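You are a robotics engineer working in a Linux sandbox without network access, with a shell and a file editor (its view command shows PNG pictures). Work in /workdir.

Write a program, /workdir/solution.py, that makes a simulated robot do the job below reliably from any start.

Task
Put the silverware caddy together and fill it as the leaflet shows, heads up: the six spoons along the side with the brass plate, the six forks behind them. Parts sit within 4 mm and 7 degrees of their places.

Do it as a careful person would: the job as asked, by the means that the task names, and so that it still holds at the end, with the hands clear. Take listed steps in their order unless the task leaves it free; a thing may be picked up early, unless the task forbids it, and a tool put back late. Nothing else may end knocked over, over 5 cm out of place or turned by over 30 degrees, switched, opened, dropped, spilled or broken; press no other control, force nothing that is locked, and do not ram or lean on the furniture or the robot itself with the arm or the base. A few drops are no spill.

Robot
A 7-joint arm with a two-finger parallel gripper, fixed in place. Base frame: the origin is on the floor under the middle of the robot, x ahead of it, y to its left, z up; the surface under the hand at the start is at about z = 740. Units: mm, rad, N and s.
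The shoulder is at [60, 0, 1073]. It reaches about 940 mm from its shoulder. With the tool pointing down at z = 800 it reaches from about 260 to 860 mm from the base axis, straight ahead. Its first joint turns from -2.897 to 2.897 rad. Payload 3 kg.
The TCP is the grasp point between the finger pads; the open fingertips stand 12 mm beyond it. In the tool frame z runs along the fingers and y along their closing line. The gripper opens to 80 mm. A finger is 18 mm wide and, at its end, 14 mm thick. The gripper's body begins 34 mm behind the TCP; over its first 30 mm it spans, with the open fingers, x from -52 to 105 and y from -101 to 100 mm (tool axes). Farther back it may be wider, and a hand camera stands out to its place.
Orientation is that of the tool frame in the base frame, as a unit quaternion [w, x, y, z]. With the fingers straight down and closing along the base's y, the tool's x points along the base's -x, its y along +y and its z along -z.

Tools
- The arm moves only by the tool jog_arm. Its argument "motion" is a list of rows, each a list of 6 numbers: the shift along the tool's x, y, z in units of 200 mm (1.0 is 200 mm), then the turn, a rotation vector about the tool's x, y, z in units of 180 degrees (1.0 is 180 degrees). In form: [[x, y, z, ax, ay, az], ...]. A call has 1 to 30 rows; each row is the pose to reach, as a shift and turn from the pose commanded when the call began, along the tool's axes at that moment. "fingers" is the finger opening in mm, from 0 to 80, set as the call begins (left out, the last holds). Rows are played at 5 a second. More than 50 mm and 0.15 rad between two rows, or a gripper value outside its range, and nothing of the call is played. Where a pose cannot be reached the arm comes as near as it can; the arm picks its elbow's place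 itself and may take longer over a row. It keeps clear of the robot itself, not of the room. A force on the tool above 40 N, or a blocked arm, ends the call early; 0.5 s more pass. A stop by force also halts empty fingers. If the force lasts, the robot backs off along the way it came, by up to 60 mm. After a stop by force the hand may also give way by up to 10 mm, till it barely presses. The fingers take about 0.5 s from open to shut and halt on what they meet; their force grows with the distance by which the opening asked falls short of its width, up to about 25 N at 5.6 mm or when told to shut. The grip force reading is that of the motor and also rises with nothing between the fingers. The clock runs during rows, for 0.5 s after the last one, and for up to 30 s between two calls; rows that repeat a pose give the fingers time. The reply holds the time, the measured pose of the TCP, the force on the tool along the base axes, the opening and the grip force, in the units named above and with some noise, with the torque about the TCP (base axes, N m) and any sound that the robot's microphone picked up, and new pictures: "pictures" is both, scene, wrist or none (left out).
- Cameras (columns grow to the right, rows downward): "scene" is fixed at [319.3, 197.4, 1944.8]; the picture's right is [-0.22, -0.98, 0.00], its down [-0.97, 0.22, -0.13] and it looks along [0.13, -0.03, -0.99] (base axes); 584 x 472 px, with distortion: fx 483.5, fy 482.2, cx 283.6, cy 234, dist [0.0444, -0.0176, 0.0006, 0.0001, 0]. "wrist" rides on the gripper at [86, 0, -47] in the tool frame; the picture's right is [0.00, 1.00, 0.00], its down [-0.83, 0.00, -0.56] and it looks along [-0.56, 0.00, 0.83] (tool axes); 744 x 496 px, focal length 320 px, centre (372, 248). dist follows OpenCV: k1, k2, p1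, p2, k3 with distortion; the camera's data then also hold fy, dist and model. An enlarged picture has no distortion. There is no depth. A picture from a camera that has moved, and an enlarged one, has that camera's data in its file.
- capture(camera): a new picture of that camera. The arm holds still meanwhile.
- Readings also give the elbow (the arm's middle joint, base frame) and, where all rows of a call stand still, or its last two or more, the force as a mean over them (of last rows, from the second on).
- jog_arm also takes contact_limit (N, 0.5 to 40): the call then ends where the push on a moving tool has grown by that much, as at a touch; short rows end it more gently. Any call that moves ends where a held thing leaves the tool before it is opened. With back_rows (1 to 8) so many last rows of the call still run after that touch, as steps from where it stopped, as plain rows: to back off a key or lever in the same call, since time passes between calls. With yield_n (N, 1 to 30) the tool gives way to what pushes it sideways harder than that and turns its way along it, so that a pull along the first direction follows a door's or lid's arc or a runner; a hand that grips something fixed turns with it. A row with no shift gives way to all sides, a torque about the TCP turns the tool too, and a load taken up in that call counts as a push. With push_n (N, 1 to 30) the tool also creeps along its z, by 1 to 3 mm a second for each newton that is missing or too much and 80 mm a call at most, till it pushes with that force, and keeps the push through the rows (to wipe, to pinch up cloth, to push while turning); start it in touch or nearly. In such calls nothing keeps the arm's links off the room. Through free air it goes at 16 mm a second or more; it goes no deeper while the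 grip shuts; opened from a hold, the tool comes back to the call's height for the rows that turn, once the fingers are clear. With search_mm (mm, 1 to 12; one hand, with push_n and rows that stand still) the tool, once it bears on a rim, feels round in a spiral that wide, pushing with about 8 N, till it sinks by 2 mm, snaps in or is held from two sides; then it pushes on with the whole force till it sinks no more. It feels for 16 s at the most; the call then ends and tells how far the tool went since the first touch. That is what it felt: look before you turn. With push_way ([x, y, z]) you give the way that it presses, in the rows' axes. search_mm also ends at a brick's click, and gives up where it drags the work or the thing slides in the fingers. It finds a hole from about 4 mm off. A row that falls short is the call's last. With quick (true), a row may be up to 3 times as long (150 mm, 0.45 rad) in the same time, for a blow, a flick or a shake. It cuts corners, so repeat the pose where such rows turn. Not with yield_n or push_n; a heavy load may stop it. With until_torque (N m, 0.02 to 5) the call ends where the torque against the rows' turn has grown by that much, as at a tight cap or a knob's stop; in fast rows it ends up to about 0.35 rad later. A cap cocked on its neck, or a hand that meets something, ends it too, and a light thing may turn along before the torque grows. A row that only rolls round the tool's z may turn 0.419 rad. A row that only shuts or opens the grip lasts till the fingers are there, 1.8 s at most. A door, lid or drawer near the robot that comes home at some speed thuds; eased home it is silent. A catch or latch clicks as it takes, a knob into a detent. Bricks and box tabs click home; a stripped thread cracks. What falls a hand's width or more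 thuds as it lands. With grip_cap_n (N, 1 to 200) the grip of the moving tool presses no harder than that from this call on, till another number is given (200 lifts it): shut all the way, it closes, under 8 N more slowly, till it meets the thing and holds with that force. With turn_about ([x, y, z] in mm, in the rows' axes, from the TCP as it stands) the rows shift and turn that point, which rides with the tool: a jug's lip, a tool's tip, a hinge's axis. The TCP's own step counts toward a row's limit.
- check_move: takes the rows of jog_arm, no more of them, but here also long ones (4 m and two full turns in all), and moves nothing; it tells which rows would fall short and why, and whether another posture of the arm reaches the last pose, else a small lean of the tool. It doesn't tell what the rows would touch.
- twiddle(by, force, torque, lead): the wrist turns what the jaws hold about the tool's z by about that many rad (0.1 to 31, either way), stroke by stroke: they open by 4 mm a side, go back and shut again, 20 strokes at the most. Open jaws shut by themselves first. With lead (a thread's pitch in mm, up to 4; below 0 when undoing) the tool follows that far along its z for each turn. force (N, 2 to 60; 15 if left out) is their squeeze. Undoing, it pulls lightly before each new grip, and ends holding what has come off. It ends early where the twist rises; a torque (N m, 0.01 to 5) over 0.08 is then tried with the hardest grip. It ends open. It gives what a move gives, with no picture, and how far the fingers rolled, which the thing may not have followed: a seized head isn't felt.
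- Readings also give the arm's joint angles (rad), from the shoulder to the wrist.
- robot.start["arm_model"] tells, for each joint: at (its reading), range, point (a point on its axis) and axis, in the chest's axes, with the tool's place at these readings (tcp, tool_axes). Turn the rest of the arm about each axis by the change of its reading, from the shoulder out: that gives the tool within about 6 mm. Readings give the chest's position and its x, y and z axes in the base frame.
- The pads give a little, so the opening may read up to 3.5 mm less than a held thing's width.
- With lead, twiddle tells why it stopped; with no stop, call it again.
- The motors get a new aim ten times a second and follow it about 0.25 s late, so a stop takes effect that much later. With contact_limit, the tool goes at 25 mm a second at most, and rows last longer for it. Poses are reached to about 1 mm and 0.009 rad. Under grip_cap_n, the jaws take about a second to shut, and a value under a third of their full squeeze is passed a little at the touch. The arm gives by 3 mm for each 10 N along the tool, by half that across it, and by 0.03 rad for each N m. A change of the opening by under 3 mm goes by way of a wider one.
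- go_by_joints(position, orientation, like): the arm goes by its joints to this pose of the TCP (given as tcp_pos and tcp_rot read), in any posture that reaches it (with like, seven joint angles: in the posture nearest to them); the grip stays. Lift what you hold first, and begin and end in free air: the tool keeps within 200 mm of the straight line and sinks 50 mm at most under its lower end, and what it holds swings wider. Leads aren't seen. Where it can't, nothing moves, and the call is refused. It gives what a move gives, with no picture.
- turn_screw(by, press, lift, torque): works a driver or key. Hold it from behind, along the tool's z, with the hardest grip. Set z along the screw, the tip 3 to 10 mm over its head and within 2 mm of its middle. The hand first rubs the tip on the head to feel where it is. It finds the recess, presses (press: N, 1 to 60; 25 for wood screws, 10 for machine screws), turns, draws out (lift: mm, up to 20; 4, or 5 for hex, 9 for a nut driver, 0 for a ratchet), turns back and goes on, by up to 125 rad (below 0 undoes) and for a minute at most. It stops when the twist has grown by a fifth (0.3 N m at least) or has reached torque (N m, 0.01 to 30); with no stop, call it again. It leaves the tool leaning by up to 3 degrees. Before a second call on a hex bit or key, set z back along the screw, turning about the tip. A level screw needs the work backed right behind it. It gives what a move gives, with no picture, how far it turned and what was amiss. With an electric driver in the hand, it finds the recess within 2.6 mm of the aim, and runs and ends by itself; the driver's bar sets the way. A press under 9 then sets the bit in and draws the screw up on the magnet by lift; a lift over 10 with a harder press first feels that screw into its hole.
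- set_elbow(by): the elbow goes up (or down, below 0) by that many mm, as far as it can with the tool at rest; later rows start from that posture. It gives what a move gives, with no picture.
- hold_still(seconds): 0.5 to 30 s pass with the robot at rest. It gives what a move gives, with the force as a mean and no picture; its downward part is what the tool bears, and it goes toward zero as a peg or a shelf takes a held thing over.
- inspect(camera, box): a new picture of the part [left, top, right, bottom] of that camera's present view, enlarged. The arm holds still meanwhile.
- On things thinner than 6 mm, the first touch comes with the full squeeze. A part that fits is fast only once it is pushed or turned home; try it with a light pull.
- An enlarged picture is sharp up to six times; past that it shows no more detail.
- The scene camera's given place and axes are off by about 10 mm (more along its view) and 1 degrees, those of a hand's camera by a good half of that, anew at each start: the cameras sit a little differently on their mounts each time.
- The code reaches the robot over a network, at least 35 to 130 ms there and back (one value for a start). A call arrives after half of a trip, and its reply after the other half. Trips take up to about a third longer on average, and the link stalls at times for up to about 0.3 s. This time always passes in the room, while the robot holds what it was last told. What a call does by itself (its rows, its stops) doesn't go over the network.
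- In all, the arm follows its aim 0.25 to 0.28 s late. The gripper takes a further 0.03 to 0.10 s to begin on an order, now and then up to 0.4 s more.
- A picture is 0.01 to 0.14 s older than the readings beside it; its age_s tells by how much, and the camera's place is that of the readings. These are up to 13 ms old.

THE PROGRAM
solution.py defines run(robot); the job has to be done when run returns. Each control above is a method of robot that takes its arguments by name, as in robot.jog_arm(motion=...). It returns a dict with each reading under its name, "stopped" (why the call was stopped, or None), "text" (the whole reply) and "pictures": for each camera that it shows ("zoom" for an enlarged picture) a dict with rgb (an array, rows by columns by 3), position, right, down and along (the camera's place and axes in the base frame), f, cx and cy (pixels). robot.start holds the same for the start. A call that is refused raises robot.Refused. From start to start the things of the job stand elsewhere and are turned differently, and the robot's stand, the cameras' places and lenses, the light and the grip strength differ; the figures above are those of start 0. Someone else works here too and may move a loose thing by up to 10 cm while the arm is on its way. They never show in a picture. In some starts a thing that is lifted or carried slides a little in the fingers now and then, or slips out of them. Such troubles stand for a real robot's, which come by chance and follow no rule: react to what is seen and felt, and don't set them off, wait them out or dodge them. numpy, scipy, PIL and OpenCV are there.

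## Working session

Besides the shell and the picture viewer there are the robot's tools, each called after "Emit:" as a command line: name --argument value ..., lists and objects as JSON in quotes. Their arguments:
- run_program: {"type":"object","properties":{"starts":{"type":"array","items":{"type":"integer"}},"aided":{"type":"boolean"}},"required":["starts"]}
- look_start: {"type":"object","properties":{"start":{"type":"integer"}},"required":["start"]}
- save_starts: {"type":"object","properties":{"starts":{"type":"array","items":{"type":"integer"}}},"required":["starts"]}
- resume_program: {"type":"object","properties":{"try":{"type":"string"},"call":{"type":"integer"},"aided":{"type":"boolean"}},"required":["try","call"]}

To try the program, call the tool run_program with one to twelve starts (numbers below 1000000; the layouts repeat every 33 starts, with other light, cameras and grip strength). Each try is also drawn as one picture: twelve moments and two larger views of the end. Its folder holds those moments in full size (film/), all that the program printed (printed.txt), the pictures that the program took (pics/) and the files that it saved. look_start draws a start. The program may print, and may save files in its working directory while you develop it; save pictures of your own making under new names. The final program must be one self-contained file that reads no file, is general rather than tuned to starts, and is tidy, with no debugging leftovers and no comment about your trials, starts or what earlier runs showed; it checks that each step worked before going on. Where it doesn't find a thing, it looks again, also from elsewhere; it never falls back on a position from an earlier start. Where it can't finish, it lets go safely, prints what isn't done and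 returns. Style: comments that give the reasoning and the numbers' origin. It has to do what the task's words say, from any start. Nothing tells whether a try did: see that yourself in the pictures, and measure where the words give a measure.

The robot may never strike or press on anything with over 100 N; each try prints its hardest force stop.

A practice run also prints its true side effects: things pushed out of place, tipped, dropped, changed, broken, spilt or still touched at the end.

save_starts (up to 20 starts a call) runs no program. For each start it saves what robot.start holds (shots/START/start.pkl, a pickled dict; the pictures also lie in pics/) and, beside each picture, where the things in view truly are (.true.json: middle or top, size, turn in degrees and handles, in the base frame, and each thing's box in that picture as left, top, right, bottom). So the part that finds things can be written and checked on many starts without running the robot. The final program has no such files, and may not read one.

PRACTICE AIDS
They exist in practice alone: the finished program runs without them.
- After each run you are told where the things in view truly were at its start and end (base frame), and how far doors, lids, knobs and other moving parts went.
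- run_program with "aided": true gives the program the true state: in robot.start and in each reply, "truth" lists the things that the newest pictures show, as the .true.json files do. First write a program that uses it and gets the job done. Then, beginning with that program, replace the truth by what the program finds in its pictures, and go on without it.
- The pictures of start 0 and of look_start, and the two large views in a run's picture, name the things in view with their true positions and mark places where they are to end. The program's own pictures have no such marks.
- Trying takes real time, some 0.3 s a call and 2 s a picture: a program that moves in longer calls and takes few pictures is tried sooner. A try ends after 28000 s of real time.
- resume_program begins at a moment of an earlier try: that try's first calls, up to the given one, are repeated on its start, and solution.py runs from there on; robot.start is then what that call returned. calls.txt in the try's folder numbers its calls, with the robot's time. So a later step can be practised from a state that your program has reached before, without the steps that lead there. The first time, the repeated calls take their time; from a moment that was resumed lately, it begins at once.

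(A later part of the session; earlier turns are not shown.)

```bash
cd /workdir; ls; wc -l src/*; cat src/a_kit.py src/c_arm.py
```

```text
dev
pics
runs
shots
solution.py
src
src_021
src_023
src_025
start0
  300 src/a_kit.py
  435 src/b_see.py
  217 src/c_arm.py
  295 src/d_job.py
  171 src/e_hands.py
  430 src/f_job.py
 1848 total
"""Build the silverware caddy and fill it, in the order of the leaflet.

The hand camera is first calibrated on the caddy's base. Then the two ends go
into the slots, the two rails onto the pegs, the forks into the row away from
the brass plate and the spoons into the row beside it.

Cutlery lies flat but has to go in upright, and between the rows there is no
room for a level hand. So each piece is taken by its handle, stood up in a
corner hole that a level hand can reach, taken again from above by its head,
and set in its place from there.

Every part is looked for afresh before it is gripped, measured in the hand
before it is fitted, and looked at in its place afterwards.

Lengths are in mm. Poses are 4 x 4 matrices in the robot's base frame.
"""

import itertools

import cv2
import numpy as np
from scipy.ndimage import map_coordinates
from scipy.spatial import ConvexHull
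from scipy.spatial.transform import Rotation

UP = np.array([0.0, 0.0, 1.0])


class Trouble(Exception):
    """A step did not go as planned; the message says what was seen or felt."""


# ---------------------------------------------------------------- poses

def shift(x=0.0, y=0.0, z=0.0):
    pose = np.eye(4)
    pose[:3, 3] = x, y, z
    return pose


def turn(x=0.0, y=0.0, z=0.0):
    """Rotation by a rotation vector in degrees."""
    pose = np.eye(4)
    pose[:3, :3] = Rotation.from_rotvec([x, y, z], degrees=True).as_matrix()
    return pose


def twist(six):
    """Pose from a shift in mm and a rotation vector in degrees."""
    return shift(*six[:3]) @ turn(*six[3:])


def inverse(pose):
    return np.linalg.inv(pose)


def carry(pose, points):
    """Points given in the frame of the pose, in the outer frame."""
    return np.asarray(points, float) @ pose[:3, :3].T + pose[:3, 3]


def rotation_vector(pose):
    return Rotation.from_matrix(pose[:3, :3]).as_rotvec(degrees=True)


def norm(vectors):
    return np.linalg.norm(vectors, axis=-1)


def wrap(angle, period=360.0):
    return (angle + period / 2) % period - period / 2


def heading(vector):
    return np.degrees(np.arctan2(vector[1], vector[0]))


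def direction(angle):
    return turn(z=angle)[:3, 0]


def angle_between(a, b):
    return np.degrees(np.arctan2(norm(np.cross(a, b)), np.dot(a, b)))


def placed_at(pose, point):
    """The same orientation at another point."""
    return shift(*(point - pose[:3, 3])) @ pose


# ---------------------------------------------------------------- the kit
# All sizes were measured on the parts in enlarged, rectified pictures.

# Weights on red, green and blue that make a surface stand out from its
# surroundings. They are used on differences across an edge, so that neither
# the brightness nor the colour cast of a camera matters.
RED = np.array([1.0, -1.0, 0.0])
CRIMSON = np.array([1.0, -1.5, 0.5])    # red paint, but not orange wood
GREEN = np.array([-1.0, 1.0, 0.0])
WOOD = np.array([1.0, 0.0, -1.0])
DARK = np.array([-1.0, -1.0, -1.0]) / 3
PINE = np.array([GREEN, DARK / 3])      # either will do: at a glancing angle the green paint is just dark


class Solid:
    """A convex lump of a part: its faces, and points along its edges."""

    def __init__(self, corners, colour=None, spacing=3.0):
        corners = np.array(corners, float)
        hull = ConvexHull(corners)
        self.colour = colour
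        self.corners = corners[hull.vertices]
        self.faces = np.unique(hull.equations.round(4), axis=0)
        rows = []
        for face, neighbours in enumerate(hull.neighbors):
            for k, other in enumerate(neighbours):
                first, second = hull.equations[[face, other], :3]
                if other < face or first @ second > 0.9999:
                    continue
                a, b = corners[np.delete(hull.simplices[face], k)]
                count = int(np.ceil(norm(b - a) / spacing))
                for part in (np.arange(count) + 0.5) / count:
                    rows.append([a + part * (b - a), (b - a) / norm(b - a), first, second])
        self.points, self.tangents, self.first, self.second = np.array(rows).transpose(1, 0, 2)

    def entry(self, eye, points, margin=0.0):
        """Where rays from the eye enter the solid: 1 at their point, inf for a miss."""
        room = margin - (self.faces[:, :3] @ eye + self.faces[:, 3])
        rate = (points - eye) @ self.faces[:, :3].T
        crossing = room / np.where(abs(rate) < 1e-9, 1e-9, rate)
        enter = np.where(rate < 0, crossing, 0.0).max(1)
        leave = np.where(rate < 0, np.inf, crossing).min(1)
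        return np.where(enter < leave, enter, np.inf)


class Shape:
    """A part: convex solids, and the rims of the holes in its top face."""

    def __init__(self, solids, rims=()):
        self.solids = solids
        self.corners = np.vstack([solid.corners for solid in solids])
        self.points = np.vstack([self.corners] + [solid.points for solid in solids])
        self.low, self.high = self.corners.min(0), self.corners.max(0)
        self.middle = (self.low + self.high) / 2
        self.box = Solid(list(itertools.product(*zip(self.low, self.high))), spacing=500)
        self.rims = np.vstack(rims) if rims else np.zeros((0, 2, 3))


def block(xs, ys, zs, colour=None):
    return Solid(list(itertools.product(xs, ys, zs)), colour)


def lathe(profile, colour=None, x=0.0, sides=20):
    """A round solid along z, from pairs of radius and height."""
    ring = [direction(angle) for angle in np.arange(sides) * 360 / sides]
    return Solid([r * way + [x, 0, z] for r, z in profile for way in ring], colour)


def plate(outline, faces, colour=None):
    """A flat solid, from pairs of half width and height, between two values of y."""
    return Solid([(side * x, y, z) for x, z in outline for side in (-1, 1) for y in faces], colour)


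def strip(profile):
    """Sheet steel 1.8 mm thick, from triples of half width, y and height."""
    return Solid([(side * x, y + face, z) for x, y, z in profile for side in (-1, 1) for face in (-0.9, 0.9)])


def round_rim(x, y, z, radius):
    angles = np.arange(20) * 18
    return np.array([[radius * direction(a) + [x, y, z], direction(a + 90)] for a in angles])


def slot_rim(x):
    long = [[[x + side * 6.5, y, 0], [0, 1, 0]] for side in (-1, 1) for y in range(-15, 16, 3)]
    short = [[[x + dx, side * 18.5, 0], [1, 0, 0]] for side in (-1, 1) for dx in (-3, 0, 3)]
    return np.array(long + short, float)


HOLES_X = (-110.0, -66.0, -22.0, 22.0, 66.0, 110.0)   # along the base, 44 apart
ROW_Y = {"spoon": -34.0, "fork": 34.0}                # the brass plate is on the side of -y
SLOT_X = 147.0
BASE_HEIGHT = 26.0
SOCKET_DEPTH = 12.0
TENON = 15.0
SHOULDER_HEIGHT = 52.0      # the rails rest on the ends this far over the base
PEG_TOP = 69.0
RAIL_THICKNESS = 12.0
HOLDER_HEIGHT = 21.0
HANDLE_RADIUS = 7.5
HANDLE_LENGTH = 94.0
CUTLERY = ("fork", "spoon")

# Each part's kind, x and y on the base, in the order of the leaflet.
PLACES = ([("end", x, 0.0) for x in (-SLOT_X, SLOT_X)] + [("rail", 0.0, ROW_Y[kind]) for kind in CUTLERY]
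          + [(kind, x, ROW_Y[kind]) for kind in CUTLERY for x in HOLES_X])
HOLES = PLACES[4:]

# Origin in the middle of the top face.
BASE = Shape([block((-165, 165), (-62, 62), (-BASE_HEIGHT, 0), DARK)],
             [round_rim(x, y, 0, 9.25) for x in HOLES_X for y in ROW_Y.values()]
             + [slot_rim(-SLOT_X), slot_rim(SLOT_X)])

# Origin in the middle of the body's underside, x along its width.
END = Shape([plate([(55.7, 0), (55.7, 12), (48.5, SHOULDER_HEIGHT)], (-6, 6), PINE),
             plate([(17.3, SHOULDER_HEIGHT), (7.7, 73.5)], (-6, 6), PINE),
             plate([(13.8, 73.5), (5, 94.5)], (-6, 6), PINE),
             plate([(9.5, 94.5), (0.2, 119)], (-6, 6), PINE),
             block((-18, 18), (-6, 6), (-TENON, 0))]
            + [lathe([(4, SHOULDER_HEIGHT), (4, PEG_TOP)], x=y, sides=10) for y in ROW_Y.values()])

# The wooden block that an end stands in at first, in the frame of that end.
HOLDER = Shape([block((-40, 40), (-31, 31), (-HOLDER_HEIGHT, 0))])

# Origin in the middle of the underside, x along its length.
RAIL = Shape([block((-160, 160), (-15, 15), (0, RAIL_THICKNESS), WOOD)],
             [round_rim(x, 0, RAIL_THICKNESS, 9.25) for x in HOLES_X]
             + [round_rim(x, 0, RAIL_THICKNESS, 5) for x in (-SLOT_X, SLOT_X)])

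# Origin at the handle's end, z toward the head, the hollow side toward -y.
HANDLE = lathe([(4.5, 0), (6.8, 1.2), (7.4, 3.5), (7.4, HANDLE_LENGTH)], RED)
STEM = [HANDLE, lathe([(7.5, HANDLE_LENGTH), (7.5, 101.3), (6.1, 105.1), (3.9, 107.8)]),
        strip([(2.9, -0.6, 108), (2.9, -0.8, 133)])]
FORK = Shape(STEM + [strip([(4.1, -0.7, 132.5), (9, 0.7, 140.2), (11.7, 1.5, 146), (11.7, 1.7, 154.5)]),
                     strip([(11.7, 1.7, 154.5), (11.4, 0.5, 167)]),
                     strip([(11.4, 0.5, 167), (11.1, -1.9, 178), (10.6, -5, 190)])])
SPOON = Shape(STEM + [Solid([(17.5 * size * x, y, 156.7 + 28.1 * size * z)
                             for size, y in ((1, -3.7), (1, -0.9), (0.7, 2), (0.35, 4.1))
                             for x, z, _ in map(direction, np.arange(7.5, 360, 15))])])

# A piece on a table at z = 0, hollow side up, its head toward x.
LYING = shift(z=HANDLE_RADIUS) @ turn(z=-90) @ turn(x=-90)

SHAPES = {"base": BASE, "end": END, "holder": HOLDER, "rail": RAIL, "fork": FORK, "spoon": SPOON,
          "handle": Shape(STEM[:2]), "fork head": Shape(FORK.solids[2:]), "spoon head": Shape(SPOON.solids[2:])}


def seat_of(place):
    """The pose, in the base's frame, of the part that belongs in a place."""
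    kind, x, y = place
    if kind == "end":
        return shift(x, y) @ turn(z=90)
    return shift(x, y, SHOULDER_HEIGHT if kind == "rail" else -SOCKET_DEPTH)


class Thing:
    """A part, where it is believed to be, and from what distance it was measured (inf: only glimpsed)."""

    def __init__(self, kind, pose):
        self.kind, self.pose, self.distance = kind, pose, np.inf

    @property
    def shape(self):
        return SHAPES[self.kind]

    @property
    def middle(self):
        return carry(self.pose, self.shape.middle)

    @property
    def points(self):
        return carry(self.pose, self.shape.points)

    def overlaps(self, other):
        """Whether the two can only be one and the same thing, seen twice."""
        if self.kind in CUTLERY and other.kind in CUTLERY:
            apart = carry(inverse(self.pose), carry(other.pose, [0, 0, HANDLE_LENGTH / 2]))
            return norm(apart[:2]) < 12 and abs(apart[2] - HANDLE_LENGTH / 2) < 80
        apart = abs(carry(inverse(self.pose), other.middle) - self.shape.middle)
        return self.kind == other.kind and apart[0] < 0.7 * self.shape.high[0] * 2 and norm(apart[1:]) < 25


FINGERTIP = 12.0        # beyond the TCP


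def hand_boxes(opening):
    """The hand as boxes in the tool frame, each as its lowest and highest corner.

    Fingertips, body width and camera reach are the robot's data. The fingers
    thicken from 14 to 27 mm toward the body, which is 64 mm deep but for a
    narrow middle; both were read from pictures of the hand.
    """
    boxes = [[(-33, -101, -100), (33, 101, -34)],
             [(-52, -20, -100), (105, 20, -34)],
             [(-75, -75, -200), (75, 75, -100)]]
    inner = opening / 2
    for half, thick, top, tip in ((9, 14, -7, 12), (10, 20, -15, -7), (11, 27, -34, -15)):
        boxes += [[(-half, inner, top), (half, inner + thick, tip)],
                  [(-half, -inner - thick, top), (half, -inner, tip)]]
    return np.array(boxes, float)


def gap(boxes, pose, points):
    """Least distance of the points from boxes that ride on the pose; below 0 inside."""
    local = carry(inverse(pose), points)
    local = local[norm(local) < 330]
    if not len(local):
        return np.inf
    outside = np.maximum(boxes[:, None, 0] - local, local - boxes[:, None, 1])
    return float((norm(np.maximum(outside, 0)) + np.minimum(outside.max(2), 0)).min())


# ---------------------------------------------------------------- the arm

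def tool_pose(point, yaw, lean=0.0):
    """The fingers down at the point, the camera looking toward the yaw.

    With a lean the fingertips point that way too, by so many degrees.
    """
    return shift(*point) @ turn(z=yaw) @ turn(y=180 - lean)


def yaw_of(pose):
    return heading(pose[:3, 1]) - 90


def is_level(pose):
    """Whether the fingers point more sideways than down."""
    return pose[2, 2] > -0.6


def raised(pose, height):
    return shift(z=height) @ pose


def askew(pose, angle):
    """The pose turned on the spot about the vertical."""
    return placed_at(turn(z=angle) @ pose, pose[:3, 3])


def between(start, goal, stride):
    """Poses along the straight way to the goal, within a row's 50 mm and 0.15 rad."""
    way, spin = goal[:3, 3] - start[:3, 3], rotation_vector(inverse(start) @ goal)
    count = int(max(norm(way) / stride, norm(spin) / min(8.0, stride))) + 1
    return [shift(*way * part) @ start @ turn(*spin * part) for part in np.arange(1, count + 1) / count]


class Arm:
    """Moves the tool to poses in the base frame.

    Rows count from the pose last commanded, which the robot does not report,
    so it is kept here as the aim.
    """

    # From the robot's arm model: the wrist's centre lies 207 mm behind the TCP
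    # and 88 mm off the tool's axis, and at most 719 mm from the shoulder.
    WRIST_BEHIND, WRIST_ASIDE, STRETCH = 207.0, 88.0, 719.0
    # The hand's turn from the line out from the shoulder. The last joint allows
    # -119 to 209 degrees, and the elbow swings aside for some 20 more.
    SWIVEL = (-112.0, 230.0)

    def __init__(self, robot):
        self.robot = robot
        self.reading = robot.start
        self.aim = self.pose
        self.shoulder = np.add(robot.start["chest position"], robot.start["arm_model"]["point"][1])

    @property
    def pose(self):
        w, x, y, z = self.reading["tcp_rot"]
        pose = shift(*self.reading["tcp_pos"])
        pose[:3, :3] = Rotation.from_quat([x, y, z, w]).as_matrix()
        return pose

    @property
    def opening(self):
        return self.reading["width"]

    def bearing(self, point):
        return heading(point - self.shoulder)

    def radius(self, point):
        return norm((point - self.shoulder)[:2])

    def around(self, bearing, radius, height):
        return np.append((self.shoulder + radius * direction(bearing))[:2], height)

    def swivel(self, pose):
        """The hand's turn from the line out from the shoulder, cut where the last joint cannot go."""
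        middle = 0 if is_level(pose) else np.mean(self.SWIVEL)
        return wrap(yaw_of(pose) - self.bearing(pose[:3, 3]) - middle) + middle

    def offline(self, pose):
        """How far to the side the axis of a level hand passes the shoulder."""
        return abs(carry(inverse(pose), self.shoulder)[1])

    def slack(self, pose):
        """How much farther than this pose the arm could stretch."""
        x, y, z = carry(inverse(pose), self.shoulder)
        return self.STRETCH - np.hypot(z + self.WRIST_BEHIND, np.hypot(x, y) - self.WRIST_ASIDE)

    def reaches(self, pose, slack=10.0):
        if is_level(pose):
            # Joint 5 ends 16 degrees short of a half turn, so no posture
            # serves if the hand's axis passes within 110 mm of the shoulder.
            return self.slack(pose) > slack and self.offline(pose) > 200
        # Leaning outward by over 22 degrees, the wrist comes straight unless the arm is stretched out.
        straight = pose[:3, 2] @ direction(self.bearing(pose[:3, 3])) > np.sin(np.radians(22)) and self.slack(pose) > 50
        return (self.slack(pose) > slack and self.radius(pose[:3, 3]) > 240 and not straight
                and self.SWIVEL[0] < self.swivel(pose) < self.SWIVEL[1])

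    def sweep(self, start, goal, stride=45.0):
        """Poses round the shoulder to the goal, the hand turning the way its last joint allows."""
        if is_level(start) != is_level(goal):
            # The wrist only comes level while the fingers point across the arm.
            across = np.clip(self.swivel(start if is_level(start) else goal), -90, 90)
            point = (start[:3, 3] + goal[:3, 3]) / 2
            halfway = tool_pose(point, self.bearing(point) + across, -45)
            return self.arc(start, halfway, stride) + self.arc(halfway, goal, stride)
        return self.arc(start, goal, stride)

    def arc(self, start, goal, stride):
        def polar(pose):
            point = pose[:3, 3]
            return np.array([self.bearing(point), self.radius(point), point[2], self.swivel(pose)])

        first, change = polar(start), polar(goal) - polar(start)
        change[0] = wrap(change[0])
        tilts = [turn(z=-yaw_of(pose)) @ placed_at(pose, np.zeros(3)) for pose in (start, goal)]
        tilting = rotation_vector(inverse(tilts[0]) @ tilts[1])
        length = norm([np.radians(change[0]) * max(first[1], first[1] + change[1]), *change[1:3]])
        count = int(max(length / stride, (abs(change[0] + change[3]) + norm(tilting)) / 8)) + 1
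        poses = []
        for part in np.arange(1, count + 1) / count:
            bearing, radius, height, swivel = first + change * part
            poses.append(shift(*self.around(bearing, radius, height)) @ turn(z=bearing + swivel)
                         @ tilts[0] @ turn(*tilting * part))
        return poses

    def rows(self, poses):
        steps = [inverse(self.aim) @ pose for pose in poses]
        return [[*map(float, step[:3, 3] / 200), *map(float, rotation_vector(step) / 180)] for step in steps]

    def can_pass(self, goals):
        """Whether, by the robot's own check, the arm can go on through these poses; long rows will do for that."""
        legs = [self.sweep(start, goal)[::-4][::-1] for start, goal in zip([self.aim] + goals, goals)]
        reply = self.robot.check_move(motion=self.rows(sum(legs, [])[:30]))
        if "fall short" in reply["text"]: print("check", reply["text"])  #DBG
        return "fall short" not in reply["text"]

    def play(self, poses, picture=False, **options):
        """Go through the poses; gives why the robot stopped early, or None."""
        for first in range(0, len(poses), 30):
            chunk = poses[first:first + 30]
            if picture and first + 30 >= len(poses):
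                options["pictures"] = "wrist"
            self.reading = self.robot.jog_arm(motion=self.rows(chunk), **options)
            if self.reading["stopped"]:
                self.aim = self.pose
                return self.reading["stopped"]
            self.aim = chunk[-1]
        return None

    def follow(self, poses, **options):
        """Go through the poses, where nothing should be in the way."""
        stopped = self.play(poses, **options)
        if stopped:
            raise Trouble(f"the move was {stopped.split(';')[0]}")
        miss = inverse(self.aim) @ self.pose
        # The arm lags a fast move by up to 3 mm; much more means that it could not follow.
        if norm(miss[:3, 3]) > 15 or norm(rotation_vector(miss)) > 4:
            self.aim = self.pose
            raise Trouble("the arm fell short of its aim")
        # A stop leaves the aim known only roughly, and the miss tells by how
        # much. But each move also lands some 0.5 mm off at random, so only
        # half of the miss is believed at a time.
        self.aim = self.aim @ twist(np.append(miss[:3, 3], rotation_vector(miss)) / 2)

    def raise_elbow(self):
        """Bring the elbow back up if it has swung aside; rows leave it wherever it has got to."""
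        wrist = carry(self.aim, [0, 0, -self.WRIST_BEHIND])
        if abs((self.reading["elbow"] - self.shoulder) @ direction(self.bearing(wrist) + 90)) > 70:
            self.reading = self.robot.set_elbow(by=200.0)

    def twisted(self):
        """Rows let the third joint drift by some 30 degrees with each part, and past 60 the arm turns over."""
        return abs(np.degrees(self.reading["joint angles"][2])) > 30

    def untwist(self, goal):
        """Go by the joints to a pose high in free air, with the elbow up and the whole arm in one plane."""
        like = np.radians([self.bearing(goal[:3, 3]), -25, 0, 135, 0, 70, 0])
        x, y, z, w = Rotation.from_matrix(goal[:3, :3]).as_quat().tolist()
        self.reading = self.robot.go_by_joints(position=goal[:3, 3].tolist(), orientation=[w, x, y, z],
                                               like=like.tolist())
        self.aim = self.pose

    def move(self, goal, stride=40.0, **options):
        self.follow(between(self.aim, goal, stride), **options)

    def touch(self, goal, force=3.0, stride=2.0):
        """Creep toward the goal; gives whether something was met on the way.

        A stop takes effect 0.25 s late and the arm yields 0.3 mm to the
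        newton, so 2 mm a row adds some 8 N to the force asked for.
        """
        stopped = self.play(between(self.aim, goal, stride), contact_limit=force)
        if stopped and "left the tool" in stopped:
            raise Trouble("the part slipped out of the fingers")
        return bool(stopped)

    def feel_for_hole(self):
        """Let the robot press the held part on a rim and feel round until it sinks."""
        self.play([self.aim] * 5, push_n=8.0, search_mm=4.0, push_way=[float(part) for part in -self.aim[2, :3]])
        self.aim = self.pose

    def settle(self, goal, tolerance=0.5, point=(0, 0, 0)):
        """Go to the goal over again until a point that rides on the tool is where the goal has it."""
        for _ in range(5):
            self.move(goal, stride=8.0)
            miss = carry(goal, point) - carry(self.pose, point)
            if norm(miss[:2]) < tolerance and abs(miss[2]) < 2 * tolerance:
                break

    def fingers(self, opening):
        """Open or shut the fingers and wait for them; gives the opening then read."""
        self.follow([self.aim] * 3, fingers=float(opening))
        return self.opening
```

```bash
cd /workdir; cat src/d_job.py src/e_hands.py
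```

```text
# ---------------------------------------------------------------- knowing where things are

FIRST_TABLE_HEIGHT = 740.0      # as the robot's data give it; felt exactly later


class Bench:
    """The arm, its camera, and what is known of the things on the table."""

    def __init__(self, robot):
        self.arm = Arm(robot)
        self.mount = NOMINAL_MOUNT
        self.table = FIRST_TABLE_HEIGHT
        self.base = None
        self.loose = []         # things lying about
        self.holders = []
        self.vacated = []       # poses of a lying piece on table that has been cleared
        self.staged = None      # a piece that stands in the caddy on its way to its place
        self.fitted = []        # the places of the caddy that have their part
        self.held = None        # the part in the hand, with its pose in the tool frame

    # ------------------------------------------------------------ things

    def caddy(self):
        """The base and what has been put on it."""
        if self.base is None:
            return []
        seats = [(place[0], seat_of(place)) for place in self.fitted] + [self.staged] * bool(self.staged)
        return [self.base] + [Thing(kind, self.base.pose @ seat) for kind, seat in seats]

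    def things(self):
        return self.caddy() + self.loose + self.holders

    def obstacles(self, but=None):
        return np.vstack([np.zeros((0, 3))] + [thing.points for thing in self.things() if thing is not but])

    # ------------------------------------------------------------ travelling

    def travel(self, goal, opening=None, **options):
        """Go up, across and down to the goal, no higher than it takes to pass 20 mm clear of everything."""
        arm = self.arm
        boxes = hand_boxes(arm.opening if opening is None else opening)
        if self.held:
            lumps = [carry(self.held.pose, solid.corners) for solid in self.held.shape.solids]
            boxes = np.concatenate([boxes, [(lump.min(0), lump.max(0)) for lump in lumps]])
        points = self.obstacles()
        start = arm.aim
        for height in np.arange(0, 300, 15) + max(start[2, 3], goal[2, 3]):
            first, last = (self.within_reach(raised(pose, height - pose[2, 3])) for pose in (start, goal))
            if min(gap(boxes, pose, points) for pose in [first] + arm.sweep(first, last, 20.0)) > 20:
                break
        else:
            raise Trouble("there is no clear way for the hand")
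        # The arm cuts corners unless a row is repeated there.
        poses = between(start, first, 40) + [first] if height > start[2, 3] + 1 else []
        poses += [self.within_reach(pose) for pose in arm.sweep(first, last, 38.0)]
        if norm(last[:3, 3] - goal[:3, 3]) > 1:
            poses += [last] + between(last, goal, 40)
        if opening is not None:
            options["fingers"] = float(opening)
        arm.follow(poses + [goal] * 2, **options)

    def rest(self):
        """Draw the hand back and put the arm in its plain posture.

        Going by the joints it may sink 50 mm and tilt, so it starts 200 mm over the tallest piece.
        """
        arm = self.arm
        bearing = arm.bearing(self.base.middle if self.base else arm.aim[:3, 3])
        home = tool_pose(arm.around(bearing, 400, self.table + 410), bearing)
        try:
            self.travel(home)
        except Trouble:
            # A twisted arm may fall short, which does no harm once it is up.
            if arm.pose[2, 3] < home[2, 3] - 40:
                raise
        arm.untwist(home)

    def within_reach(self, pose):
        """The pose, drawn toward the shoulder as far as the arm's length demands."""
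        inward = shift(*-2 * direction(self.arm.bearing(pose[:3, 3])))
        while self.arm.slack(pose) < 9 and self.arm.radius(pose[:3, 3]) > 300:
            pose = inward @ pose
        return pose

    # ------------------------------------------------------------ looking

    def last_view(self):
        """The picture that came with the last move."""
        return View(self.arm.reading["pictures"]["wrist"], self.arm.pose, self.arm.opening, self.mount, self.table)

    def look(self):
        self.arm.follow([self.arm.aim], picture=True)
        return self.last_view()

    def look_at(self, point, height=240.0, yaw=None, slant=14.0, lean=-8.0):
        """A picture of the point from that height over it, the line of sight so far off the vertical.

        The fingers hide what lies more than 49 degrees off the tool's axis
        and the picture ends at -4, so slant less lean should be near 22.
        """
        yaw = self.arm.bearing(point) if yaw is None else yaw
        eye = point + height * (UP - np.tan(np.radians(slant)) * direction(yaw))
        pose = self.within_reach(tool_pose(eye, yaw, lean) @ shift(*-self.mount[:3, 3]))
        close = 260 - self.arm.radius(pose[:3, 3])
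        pose = shift(*max(close, 0) * direction(self.arm.bearing(point))) @ pose
        pose = raised(pose, self.headroom(pose))
        self.travel(self.within_reach(pose), opening=None if self.held else 80, picture=True)
        return self.last_view()

    def headroom(self, pose):
        """How far the open hand has to be raised from this pose to be well clear."""
        boxes, points = hand_boxes(80), self.obstacles()
        return next((rise for rise in range(0, 200, 10) if gap(boxes, raised(pose, rise), points) > 25), 200)

    def take_in(self, view):
        """Bring the loose things up to date from a picture; gives those that it shows whole."""
        caddy = self.caddy()
        ends = find_ends(view, caddy) if self.missing("end") else []
        tall = caddy + ends
        rails = find_long_part(view, "rail", tall) if self.missing("rail") else []
        found = [thing for thing in ends + rails + find_cutlery(view, tall)
                 if not any(thing.overlaps(part) for part in caddy[1:])]
        kept = []
        for old in self.loose:
            twins = [new for new in found if new.overlaps(old)]
            others = [thing for thing in tall if not thing.overlaps(old)]
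            in_sight = view.distance(old, others) < np.inf
            gone = in_sight and agreement([view], old, others)[0] < 0.4
            # A measure from nearer stands for as long as it matches the picture.
            if not gone and all(new.distance > 1.3 * old.distance for new in twins):
                found = [new for new in found if new not in twins]
                kept.append(old)
        self.loose = kept + found
        return [thing for thing in found if thing.distance < np.inf]

    def missing(self, kind):
        """How many parts of a kind the caddy still lacks."""
        return sum(place[0] == kind and place not in self.fitted for place in PLACES)

    def find_again(self, thing):
        """Measure a loose thing afresh; it may have been moved by up to 10 cm."""
        def alike(other):
            return other.kind == thing.kind or {other.kind, thing.kind} == set(CUTLERY)

        for farther in (0, 0, 100, 0):
            point, yaw = thing.middle, self.arm.bearing(thing.middle)
            thing.distance = np.inf
            if thing.kind == "end" and thing.pose[2, 2] > 0.5:
                # A standing end is seen best from its flat side.
                yaw += wrap(heading(thing.pose[:3, 1]) - yaw, 180)
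                view = self.look_at(point, 200.0 + farther, yaw, 36, 12)
            else:
                view = self.look_at(point, (340.0 if thing.kind == "rail" else 230.0) + farther, yaw, 20, -3)
            whole = self.take_in(view)
            near = [other for other in self.loose if alike(other) and norm(other.middle - point) < 130]
            if near:
                thing = min(near, key=lambda other: norm(other.middle - point))
                if thing in whole and norm(thing.middle - point) < 40:
                    return thing
        self.loose = [other for other in self.loose if other is not thing]
        raise Trouble(f"the {thing.kind} is not where it was")

    def search(self, kind):
        """The loose things of a kind; if none is known, the table round the base is looked over until one is."""
        def known():
            return [thing for thing in self.loose if thing.kind == kind]

        bearing, radius = self.arm.bearing(self.base.middle), self.arm.radius(self.base.middle)
        spots = [self.arm.around(bearing + turned, radius + farther, self.table) for turned, farther in
                 ((0, -140), (30, -40), (-30, -40), (48, 60), (-48, 60), (15, 80), (-15, 80), (35, -200), (-35, -200))]
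        while spots and not known():
            self.take_in(self.look_at(spots.pop(0), 340.0))
        if not known() and kind in CUTLERY:
            for piece in [thing for thing in self.loose if thing.kind in CUTLERY]:
                self.take_in(self.look_at(piece.middle, 200.0))
        if not known():
            raise Trouble(f"no loose {kind} is to be seen")
        return known()

    def take_stock(self, holes):
        """See which of these holes have a piece in them, from one side after another until all are known."""
        unseen = list(holes)
        for turned in (0, 35, -35, 70, -70):
            if not unseen:
                break
            point = np.mean([carry(self.base.pose @ seat_of(hole), [0, 0, HANDLE_LENGTH]) for hole in unseen], 0)
            view = self.look_at(point, 210.0, self.arm.bearing(point) + turned, 36, 10)
            for hole in list(unseen):
                filled = shows_handle(view, self.base.pose @ seat_of(hole), self.caddy())
                print("stock", hole, turned, filled)  #DBG
                if filled is not None:
                    unseen.remove(hole)
                if filled is False and hole in self.fitted:
                    self.fitted.remove(hole)
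                if filled and hole not in self.fitted:
                    self.staged = hole[0], seat_of(hole)

    # ------------------------------------------------------------ the base and the camera

    def find_base(self):
        """Sweep the camera round from where the hand starts until the whole base is in a picture."""
        start = self.arm.bearing(self.arm.pose[:3, 3])
        for radius in (600, 480, 720):
            for turned in (0, 30, -30, 60, -60):
                view = self.look_at(self.arm.around(start + turned, radius, self.table), 390.0, slant=16)
                for base in find_long_part(view, "base", doubt=12):
                    if view.shows(base.points).mean() > 0.9 and agreement([view], base)[0] > 0.8:
                        point = np.append(base.pose[:2, 3], self.table + BASE_HEIGHT)
                        return Thing("base", shift(*point) @ turn(z=heading(base.pose[:3, 0])))
        raise Trouble("the base is not to be seen")

    def calibrate(self):
        """Find the base, its brass side, the table's height and the camera's true place on the hand."""
        self.base = self.find_base()
        point = self.base.pose[:3, 3]
        yaw = self.arm.bearing(point) + wrap(heading(self.base.pose[:3, 1]) - self.arm.bearing(point), 180)
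        # Turning, leaning and shifting the hand aside between the pictures
        # sets an error of the camera's place apart from one of the base's.
        left, right = np.clip([yaw + 75, yaw - 75], *self.arm.bearing(point) + np.array([-100, 100]))
        sights = [(-130, 270, left, 22, 0), (0, 260, yaw, 10, -14), (130, 270, right, 22, 0),
                  (-110, 250, yaw, 20, -4), (90, 230, yaw, 40, 12)]
        views = [self.look_at(point + aside * direction(way + 90), height, way, slant, lean)
                 for aside, height, way, slant, lean in sights]
        bases = find_long_part(views[1], "base", doubt=18)
        if not bases:
            raise Trouble("the base is not where it was")
        point = np.append(bases[0].pose[:2, 3], point[2])
        base = Thing("base", shift(*point) @ turn(z=heading(bases[0].pose[:3, 0])))
        views[1].mount = inverse(views[1].tool) @ base.pose @ inverse(bases[0].pose) @ views[1].camera
        for view in views:
            view.mount = views[1].mount
        share, _ = fit(views, base, (20, 20, 0, 0, 0, 3), reaches=(14, 10, 8, 6, 4, 3, 2, 2),
                       mount_freedom=(10, 10, 10, 1, 1, 1))
        least = min(agreement([view], base)[0] for view in views)
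        print("calib", round(share, 2), round(least, 2), base.pose[:3, 3], heading(base.pose[:3, 0]))  #DBG
        if share < 0.75 or least < 0.55:
            raise Trouble("the pictures of the base do not agree")
        self.base, self.mount = base, views[0].mount
        self.turn_to_brass(views[-1])
        self.feel_table()

    def check_base(self):
        """Follow the base if it has been moved."""
        def measure(pose):
            base = Thing("base", pose)
            parts = [Thing(part.kind, pose @ inverse(self.base.pose) @ part.pose) for part in self.caddy()[1:]]
            return fit([view], base, others=parts, reaches=(6, 4, 3, 2))[0], base

        view = self.look_at(self.base.middle, 320.0, None, 18, -4)
        share, base = measure(self.base.pose)
        print("base", share, base.middle - self.base.middle)  #DBG
        if share < 0.6:
            for found in find_long_part(view, "base"):
                # Of its two ways round, the nearer one keeps the brass on its side.
                share, base = measure(found.pose @ turn(z=180 * (found.pose[:3, 0] @ self.base.pose[:3, 0] < 0)))
        # One picture is good to about 1 mm, the five of the calibration to less.
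        if share >= 0.6 and norm(base.points - self.base.points).max() > 2:
            self.base = base

    def turn_to_brass(self, view):
        """Turn the base's frame so that the brass plate is on its side of -y."""
        def brass(view):
            facing = self.base.pose @ turn(z=180 * (carry(inverse(self.base.pose), view.camera[:3, 3])[1] > 0))
            patches = [[(side * x, -62, z) for x in stretch for side in (-1, 1) for z in (-16, -13, -10)]
                       for stretch in (range(4, 44, 4), range(64, 104, 4))]
            yellow = np.median(np.log(view.colours(view.project(carry(facing, patches))) + BLACK_LEVEL) @ WOOD, 1)
            print("brass", yellow)  #DBG
            # The plate is 100 mm long; the slate beside it gives the colour to compare with.
            return facing if yellow[0] - yellow[1] > 0.25 else None

        point, yaw = self.base.pose[:3, 3], yaw_of(view.tool)
        pose = brass(view)
        for turned in (180, 0, 180):
            if pose is None:
                swivel = np.clip(wrap(yaw + turned - self.arm.bearing(point) - 45) + 45, -95, 185)
                pose = brass(self.look_at(point, 190.0, self.arm.bearing(point) + swivel, 38, 0))
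        if pose is None:
            raise Trouble("the brass plate is not to be seen")
        self.base.pose = pose

    def feel_table(self):
        """Touch the middle of the base; pictures alone give heights only to a few mm."""
        above = tool_pose(self.base.pose[:3, 3] + (FINGERTIP + 7) * UP, self.arm.bearing(self.base.middle))
        self.travel(raised(above, 20), opening=3)
        self.arm.move(above)
        if not self.arm.touch(raised(above, -14), stride=1.0):
            raise Trouble("the base was not felt where it was seen")
        error = self.arm.pose[2, 3] - FINGERTIP - self.base.pose[2, 3]
        print("table", error)  #DBG
        self.arm.move(raised(above, 30))
        self.table += error
        self.base.pose = raised(self.base.pose, error)
        self.mount = shift(z=-error) @ self.mount


# ---------------------------------------------------------------- handling

EMPTY = 1.2     # fingers that read less hold nothing; the thinnest grip, on a fork's head, reads 3


def low_grip(x, yaw, lean=0.0):
    """The tool's pose for a part lying along x on a table at z = 0.

    With their lowest corner 2.5 mm over the table, the fingers still have half their pads on the part.
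    """
    angle = np.radians(lean)
    return tool_pose([x, 0, 2.5 + FINGERTIP * np.cos(angle) + 9 * abs(np.sin(angle))], yaw, lean)


class Hands(Bench):
    """Taking, carrying and letting go, the same for every kind of part."""

    def __init__(self, robot):
        super().__init__(robot)
        self.taken = None       # the held part as it was before it was lifted

    def room(self, poses, opening, but=None, slack=10.0):
        """The hand's least distance from other things at these poses; -inf if one is out of reach."""
        if not all(self.arm.reaches(pose, slack) for pose in poses):
            return -np.inf
        boxes, points = hand_boxes(opening), self.obstacles(but)
        return min(gap(boxes, pose, points) for pose in poses)

    def can_visit(self, *poses):
        """Whether the arm's joints let the hand come down to each of these poses in turn, and rise again."""
        overs = [self.within_reach(raised(pose, 100)) for pose in poses]
        return self.arm.can_pass([goal for over, pose in zip(overs, poses) for goal in (over, pose, over)])

    def first_in_reach(self, options, poses_of):
        """The first option whose poses the arm can visit; if the check passes none of the first 30, the very first."""
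        options = list(itertools.islice(options, 30))
        return next((option for option in options if self.can_visit(*poses_of(option))), options[0] if options else None)

    def grasp(self, thing, grip, opening, width, skew=0.0):
        """Take a thing of that width; the grip is the tool's pose in the thing's frame once the fingers are shut."""
        arm = self.arm
        goal = askew(thing.pose @ grip, skew)
        over = thing.points[:, 2].max() + FINGERTIP + 6 - goal[2, 3]
        self.travel(raised(goal, over + 20), opening, picture=thing in self.loose)
        if thing in self.loose and not self.still_there(thing):
            # A fresh measure tells whether it was moved or only hard to make out.
            again = self.find_again(thing)
            if norm(again.middle - thing.middle) > 2.5 or angle_between(again.pose[:3, 0], thing.pose[:3, 0]) % 177 > 3:
                raise Trouble(f"the {thing.kind} has been moved")
            thing = again
            self.travel(raised(goal, over + 20), opening)
        arm.settle(raised(goal, over), 0.7)
        if arm.touch(goal, stride=3.0):
            if arm.pose[2, 3] > goal[2, 3] + 2:
                raise Trouble(f"the fingers met something on their way round the {thing.kind}")
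            # Fingertips that bear on the table jam as they shut.
            arm.move(raised(arm.pose, 1.5))
        read = arm.fingers(0)
        print("grasp", thing.kind, read, carry(inverse(arm.pose), goal[:3, 3]))  #DBG
        # The pads give, so the opening reads up to 3.5 mm too little.
        if not width - 4.5 < read < width + 2.5:
            raise Trouble(f"the fingers shut to {read:.0f} mm, not on a {thing.kind}")
        # The pads centre the thing and turn it square to them.
        x, _, z = carry(inverse(arm.pose), goal[:3, 3])
        self.held, self.taken = Thing(thing.kind, shift(x, 0, z) @ inverse(grip)), thing
        self.loose = [other for other in self.loose if other is not thing]

    def still_there(self, thing):
        """Whether the picture just taken shows the thing where it was measured."""
        seen = Thing(thing.kind, thing.pose)
        share, _ = fit([self.last_view()], seen, (1.5, 1.5, 0, 0, 0, 0.5), others=self.caddy(),
                       reaches=(6, 4, 3, 2), close=thing.kind in CUTLERY)
        print("last look", thing.kind, share, seen.middle - thing.middle)  #DBG
        return share > (0.6 if thing.kind in CUTLERY else 0.75) and norm(seen.middle - thing.middle) < 3

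    def release(self, back=30.0, wider=8.0):
        """Open the fingers a little and draw them back."""
        self.held = None
        self.arm.fingers(min(self.arm.opening + wider, 80))
        self.arm.move(self.within_reach(self.arm.aim @ shift(z=-back)), stride=15.0)

    def set_down(self, pose):
        """Carry the held part to this pose on the table and leave it there."""
        self.travel(raised(pose @ inverse(self.held.pose), 30))
        return self.let_down(pose)

    def let_down(self, pose):
        """Lower the held part to this pose and let go."""
        self.arm.touch(raised(pose @ inverse(self.held.pose), -0.5), stride=3.0)
        self.loose.append(Thing(self.held.kind, pose))
        self.release()
        return self.loose[-1]

    def measure_held(self):
        """Correct, from the picture just taken, where the held part sits in the hand.

        Between the pads it can slide, and swing about their closing line.
        Their give and a head's curve allow a little of the rest.
        """
        view, kind, caddy = self.last_view(), self.held.kind, self.caddy()
        before = view.tool @ self.held.pose

        def attempt(slide, swing, reaches):
            thing = Thing(kind, shift(z=-slide) @ view.tool @ turn(y=swing) @ self.held.pose)
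            fit([view], thing, (2, 0.6, 4, 2, 4, 0.5), view.tool, caddy, reaches, close=True)
            # Edges that run along the pads match whatever the slide, so the others get half the say.
            _, rate, offsets, found = measure_edges(view, thing, caddy, 2.5, close=True)
            hits, telling = found & (abs(offsets) < 1.5), 1 - (rate @ view.tool[:3, 1] / norm(rate)) ** 2
            share = (hits.mean() + hits @ telling / telling.sum()) / 2 if len(hits) > 20 else 0.0
            return share - norm(thing.middle - carry(before, thing.shape.middle)) / 200, thing

        tries = [attempt(0, 0, reaches) for reaches in ((4, 3, 2), (12, 8, 5, 3, 2))]
        # A part in its expected place scores 0.65 to 0.95; below that the search is widened.
        for enough, slides, swings in ((0.7, range(4, 21, 4), [0]),
                                       (0.6, range(0, 31, 6), [-30, -21, -12, -5, 5, 12, 21, 30])):
            if max(share for share, _ in tries) < enough:
                tries += [attempt(slide, swing, (8, 5, 3, 2)) for slide in slides for swing in swings]
        share, thing = max(tries, key=lambda pair: pair[0])
        change = inverse(view.tool) @ thing.pose @ inverse(self.held.pose)
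        print("held", kind, len(tries), share, change[:3, 3], rotation_vector(change), carry(change, self.held.pose[:3, 3]) - self.held.pose[:3, 3])  #DBG
        if share < 0.5:
            return
        if kind not in CUTLERY:
            # Flat pads on flat faces leave no other freedom, and the grip
            # itself is better known than this measure's 3 mm or 2 degrees.
            motion = np.append(change[:3, 3], rotation_vector(change)) * [1, 0, 1, 0, 1, 0]
            change = twist(motion * (abs(motion) > [2.5, 0, 2.5, 0, 1.5, 0]).any())
        self.held.pose = change @ self.held.pose

    def insert(self, seat, depth, short=lambda: -5.0, aside=(0, 0, 0)):
        """Carry the held part over its seat on the base and lower it by the depth of its joint, less so many mm.

        It is measured on the way, so far aside that no hole's rim is taken for its outline.
        """
        def seated():
            return self.base.pose @ seat @ inverse(self.held.pose)

        for _ in range(3):
            self.travel(shift(*aside) @ raised(seated(), depth + 22), picture=True)
            self.measure_held()
            self.arm.move(raised(seated(), depth + 18), stride=20.0)
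            if self.press_home(seated(), depth, short()):
                return
            self.arm.move(raised(self.arm.aim, seated()[2, 3] + depth + 22 - self.arm.aim[2, 3]), stride=10.0)
        raise Trouble(f"the {self.held.kind} does not go into its seat")

    def press_home(self, goal, depth, short):
        """Lower the tool to the goal, feeling for the way in if the part lands on a rim; gives whether it got there."""
        def home():
            return arm.pose[2, 3] - goal[2, 3] < (max(short + 2.5, 7) if short > 0 else 2.5)

        arm = self.arm
        # A tenon has only 0.5 mm of play, and feeling round for it tends to
        # twist the end in the fingers; so it is first tried 1 mm to each side.
        nudges = [(0, 0), (1, 0), (-1, 0), (0, 1), (0, -1)] if self.held.kind == "end" else [(0, 0)]
        for x, y in nudges:
            aim = shift(*self.base.pose[:3, :3] @ [x, y, 0]) @ goal
            arm.settle(raised(aim, depth + 4), 0.6, self.held.pose[:3, 3])
            # 7 N slides a part down a chamfer and does not yet drag the base.
            arm.touch(raised(aim, short), 7.0, 2.0 if depth < 20 else 3.0)
            print("stop", self.held.kind, short, arm.pose[:3, 3] - goal[:3, 3], arm.reading["torque"])  #DBG
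            if home():
                break
        else:
            arm.feel_for_hole()
            print("search", arm.pose[:3, 3] - goal[:3, 3])  #DBG
        if arm.opening < EMPTY:
            raise Trouble(f"the {self.held.kind} slipped out of the fingers")
        return home()
```

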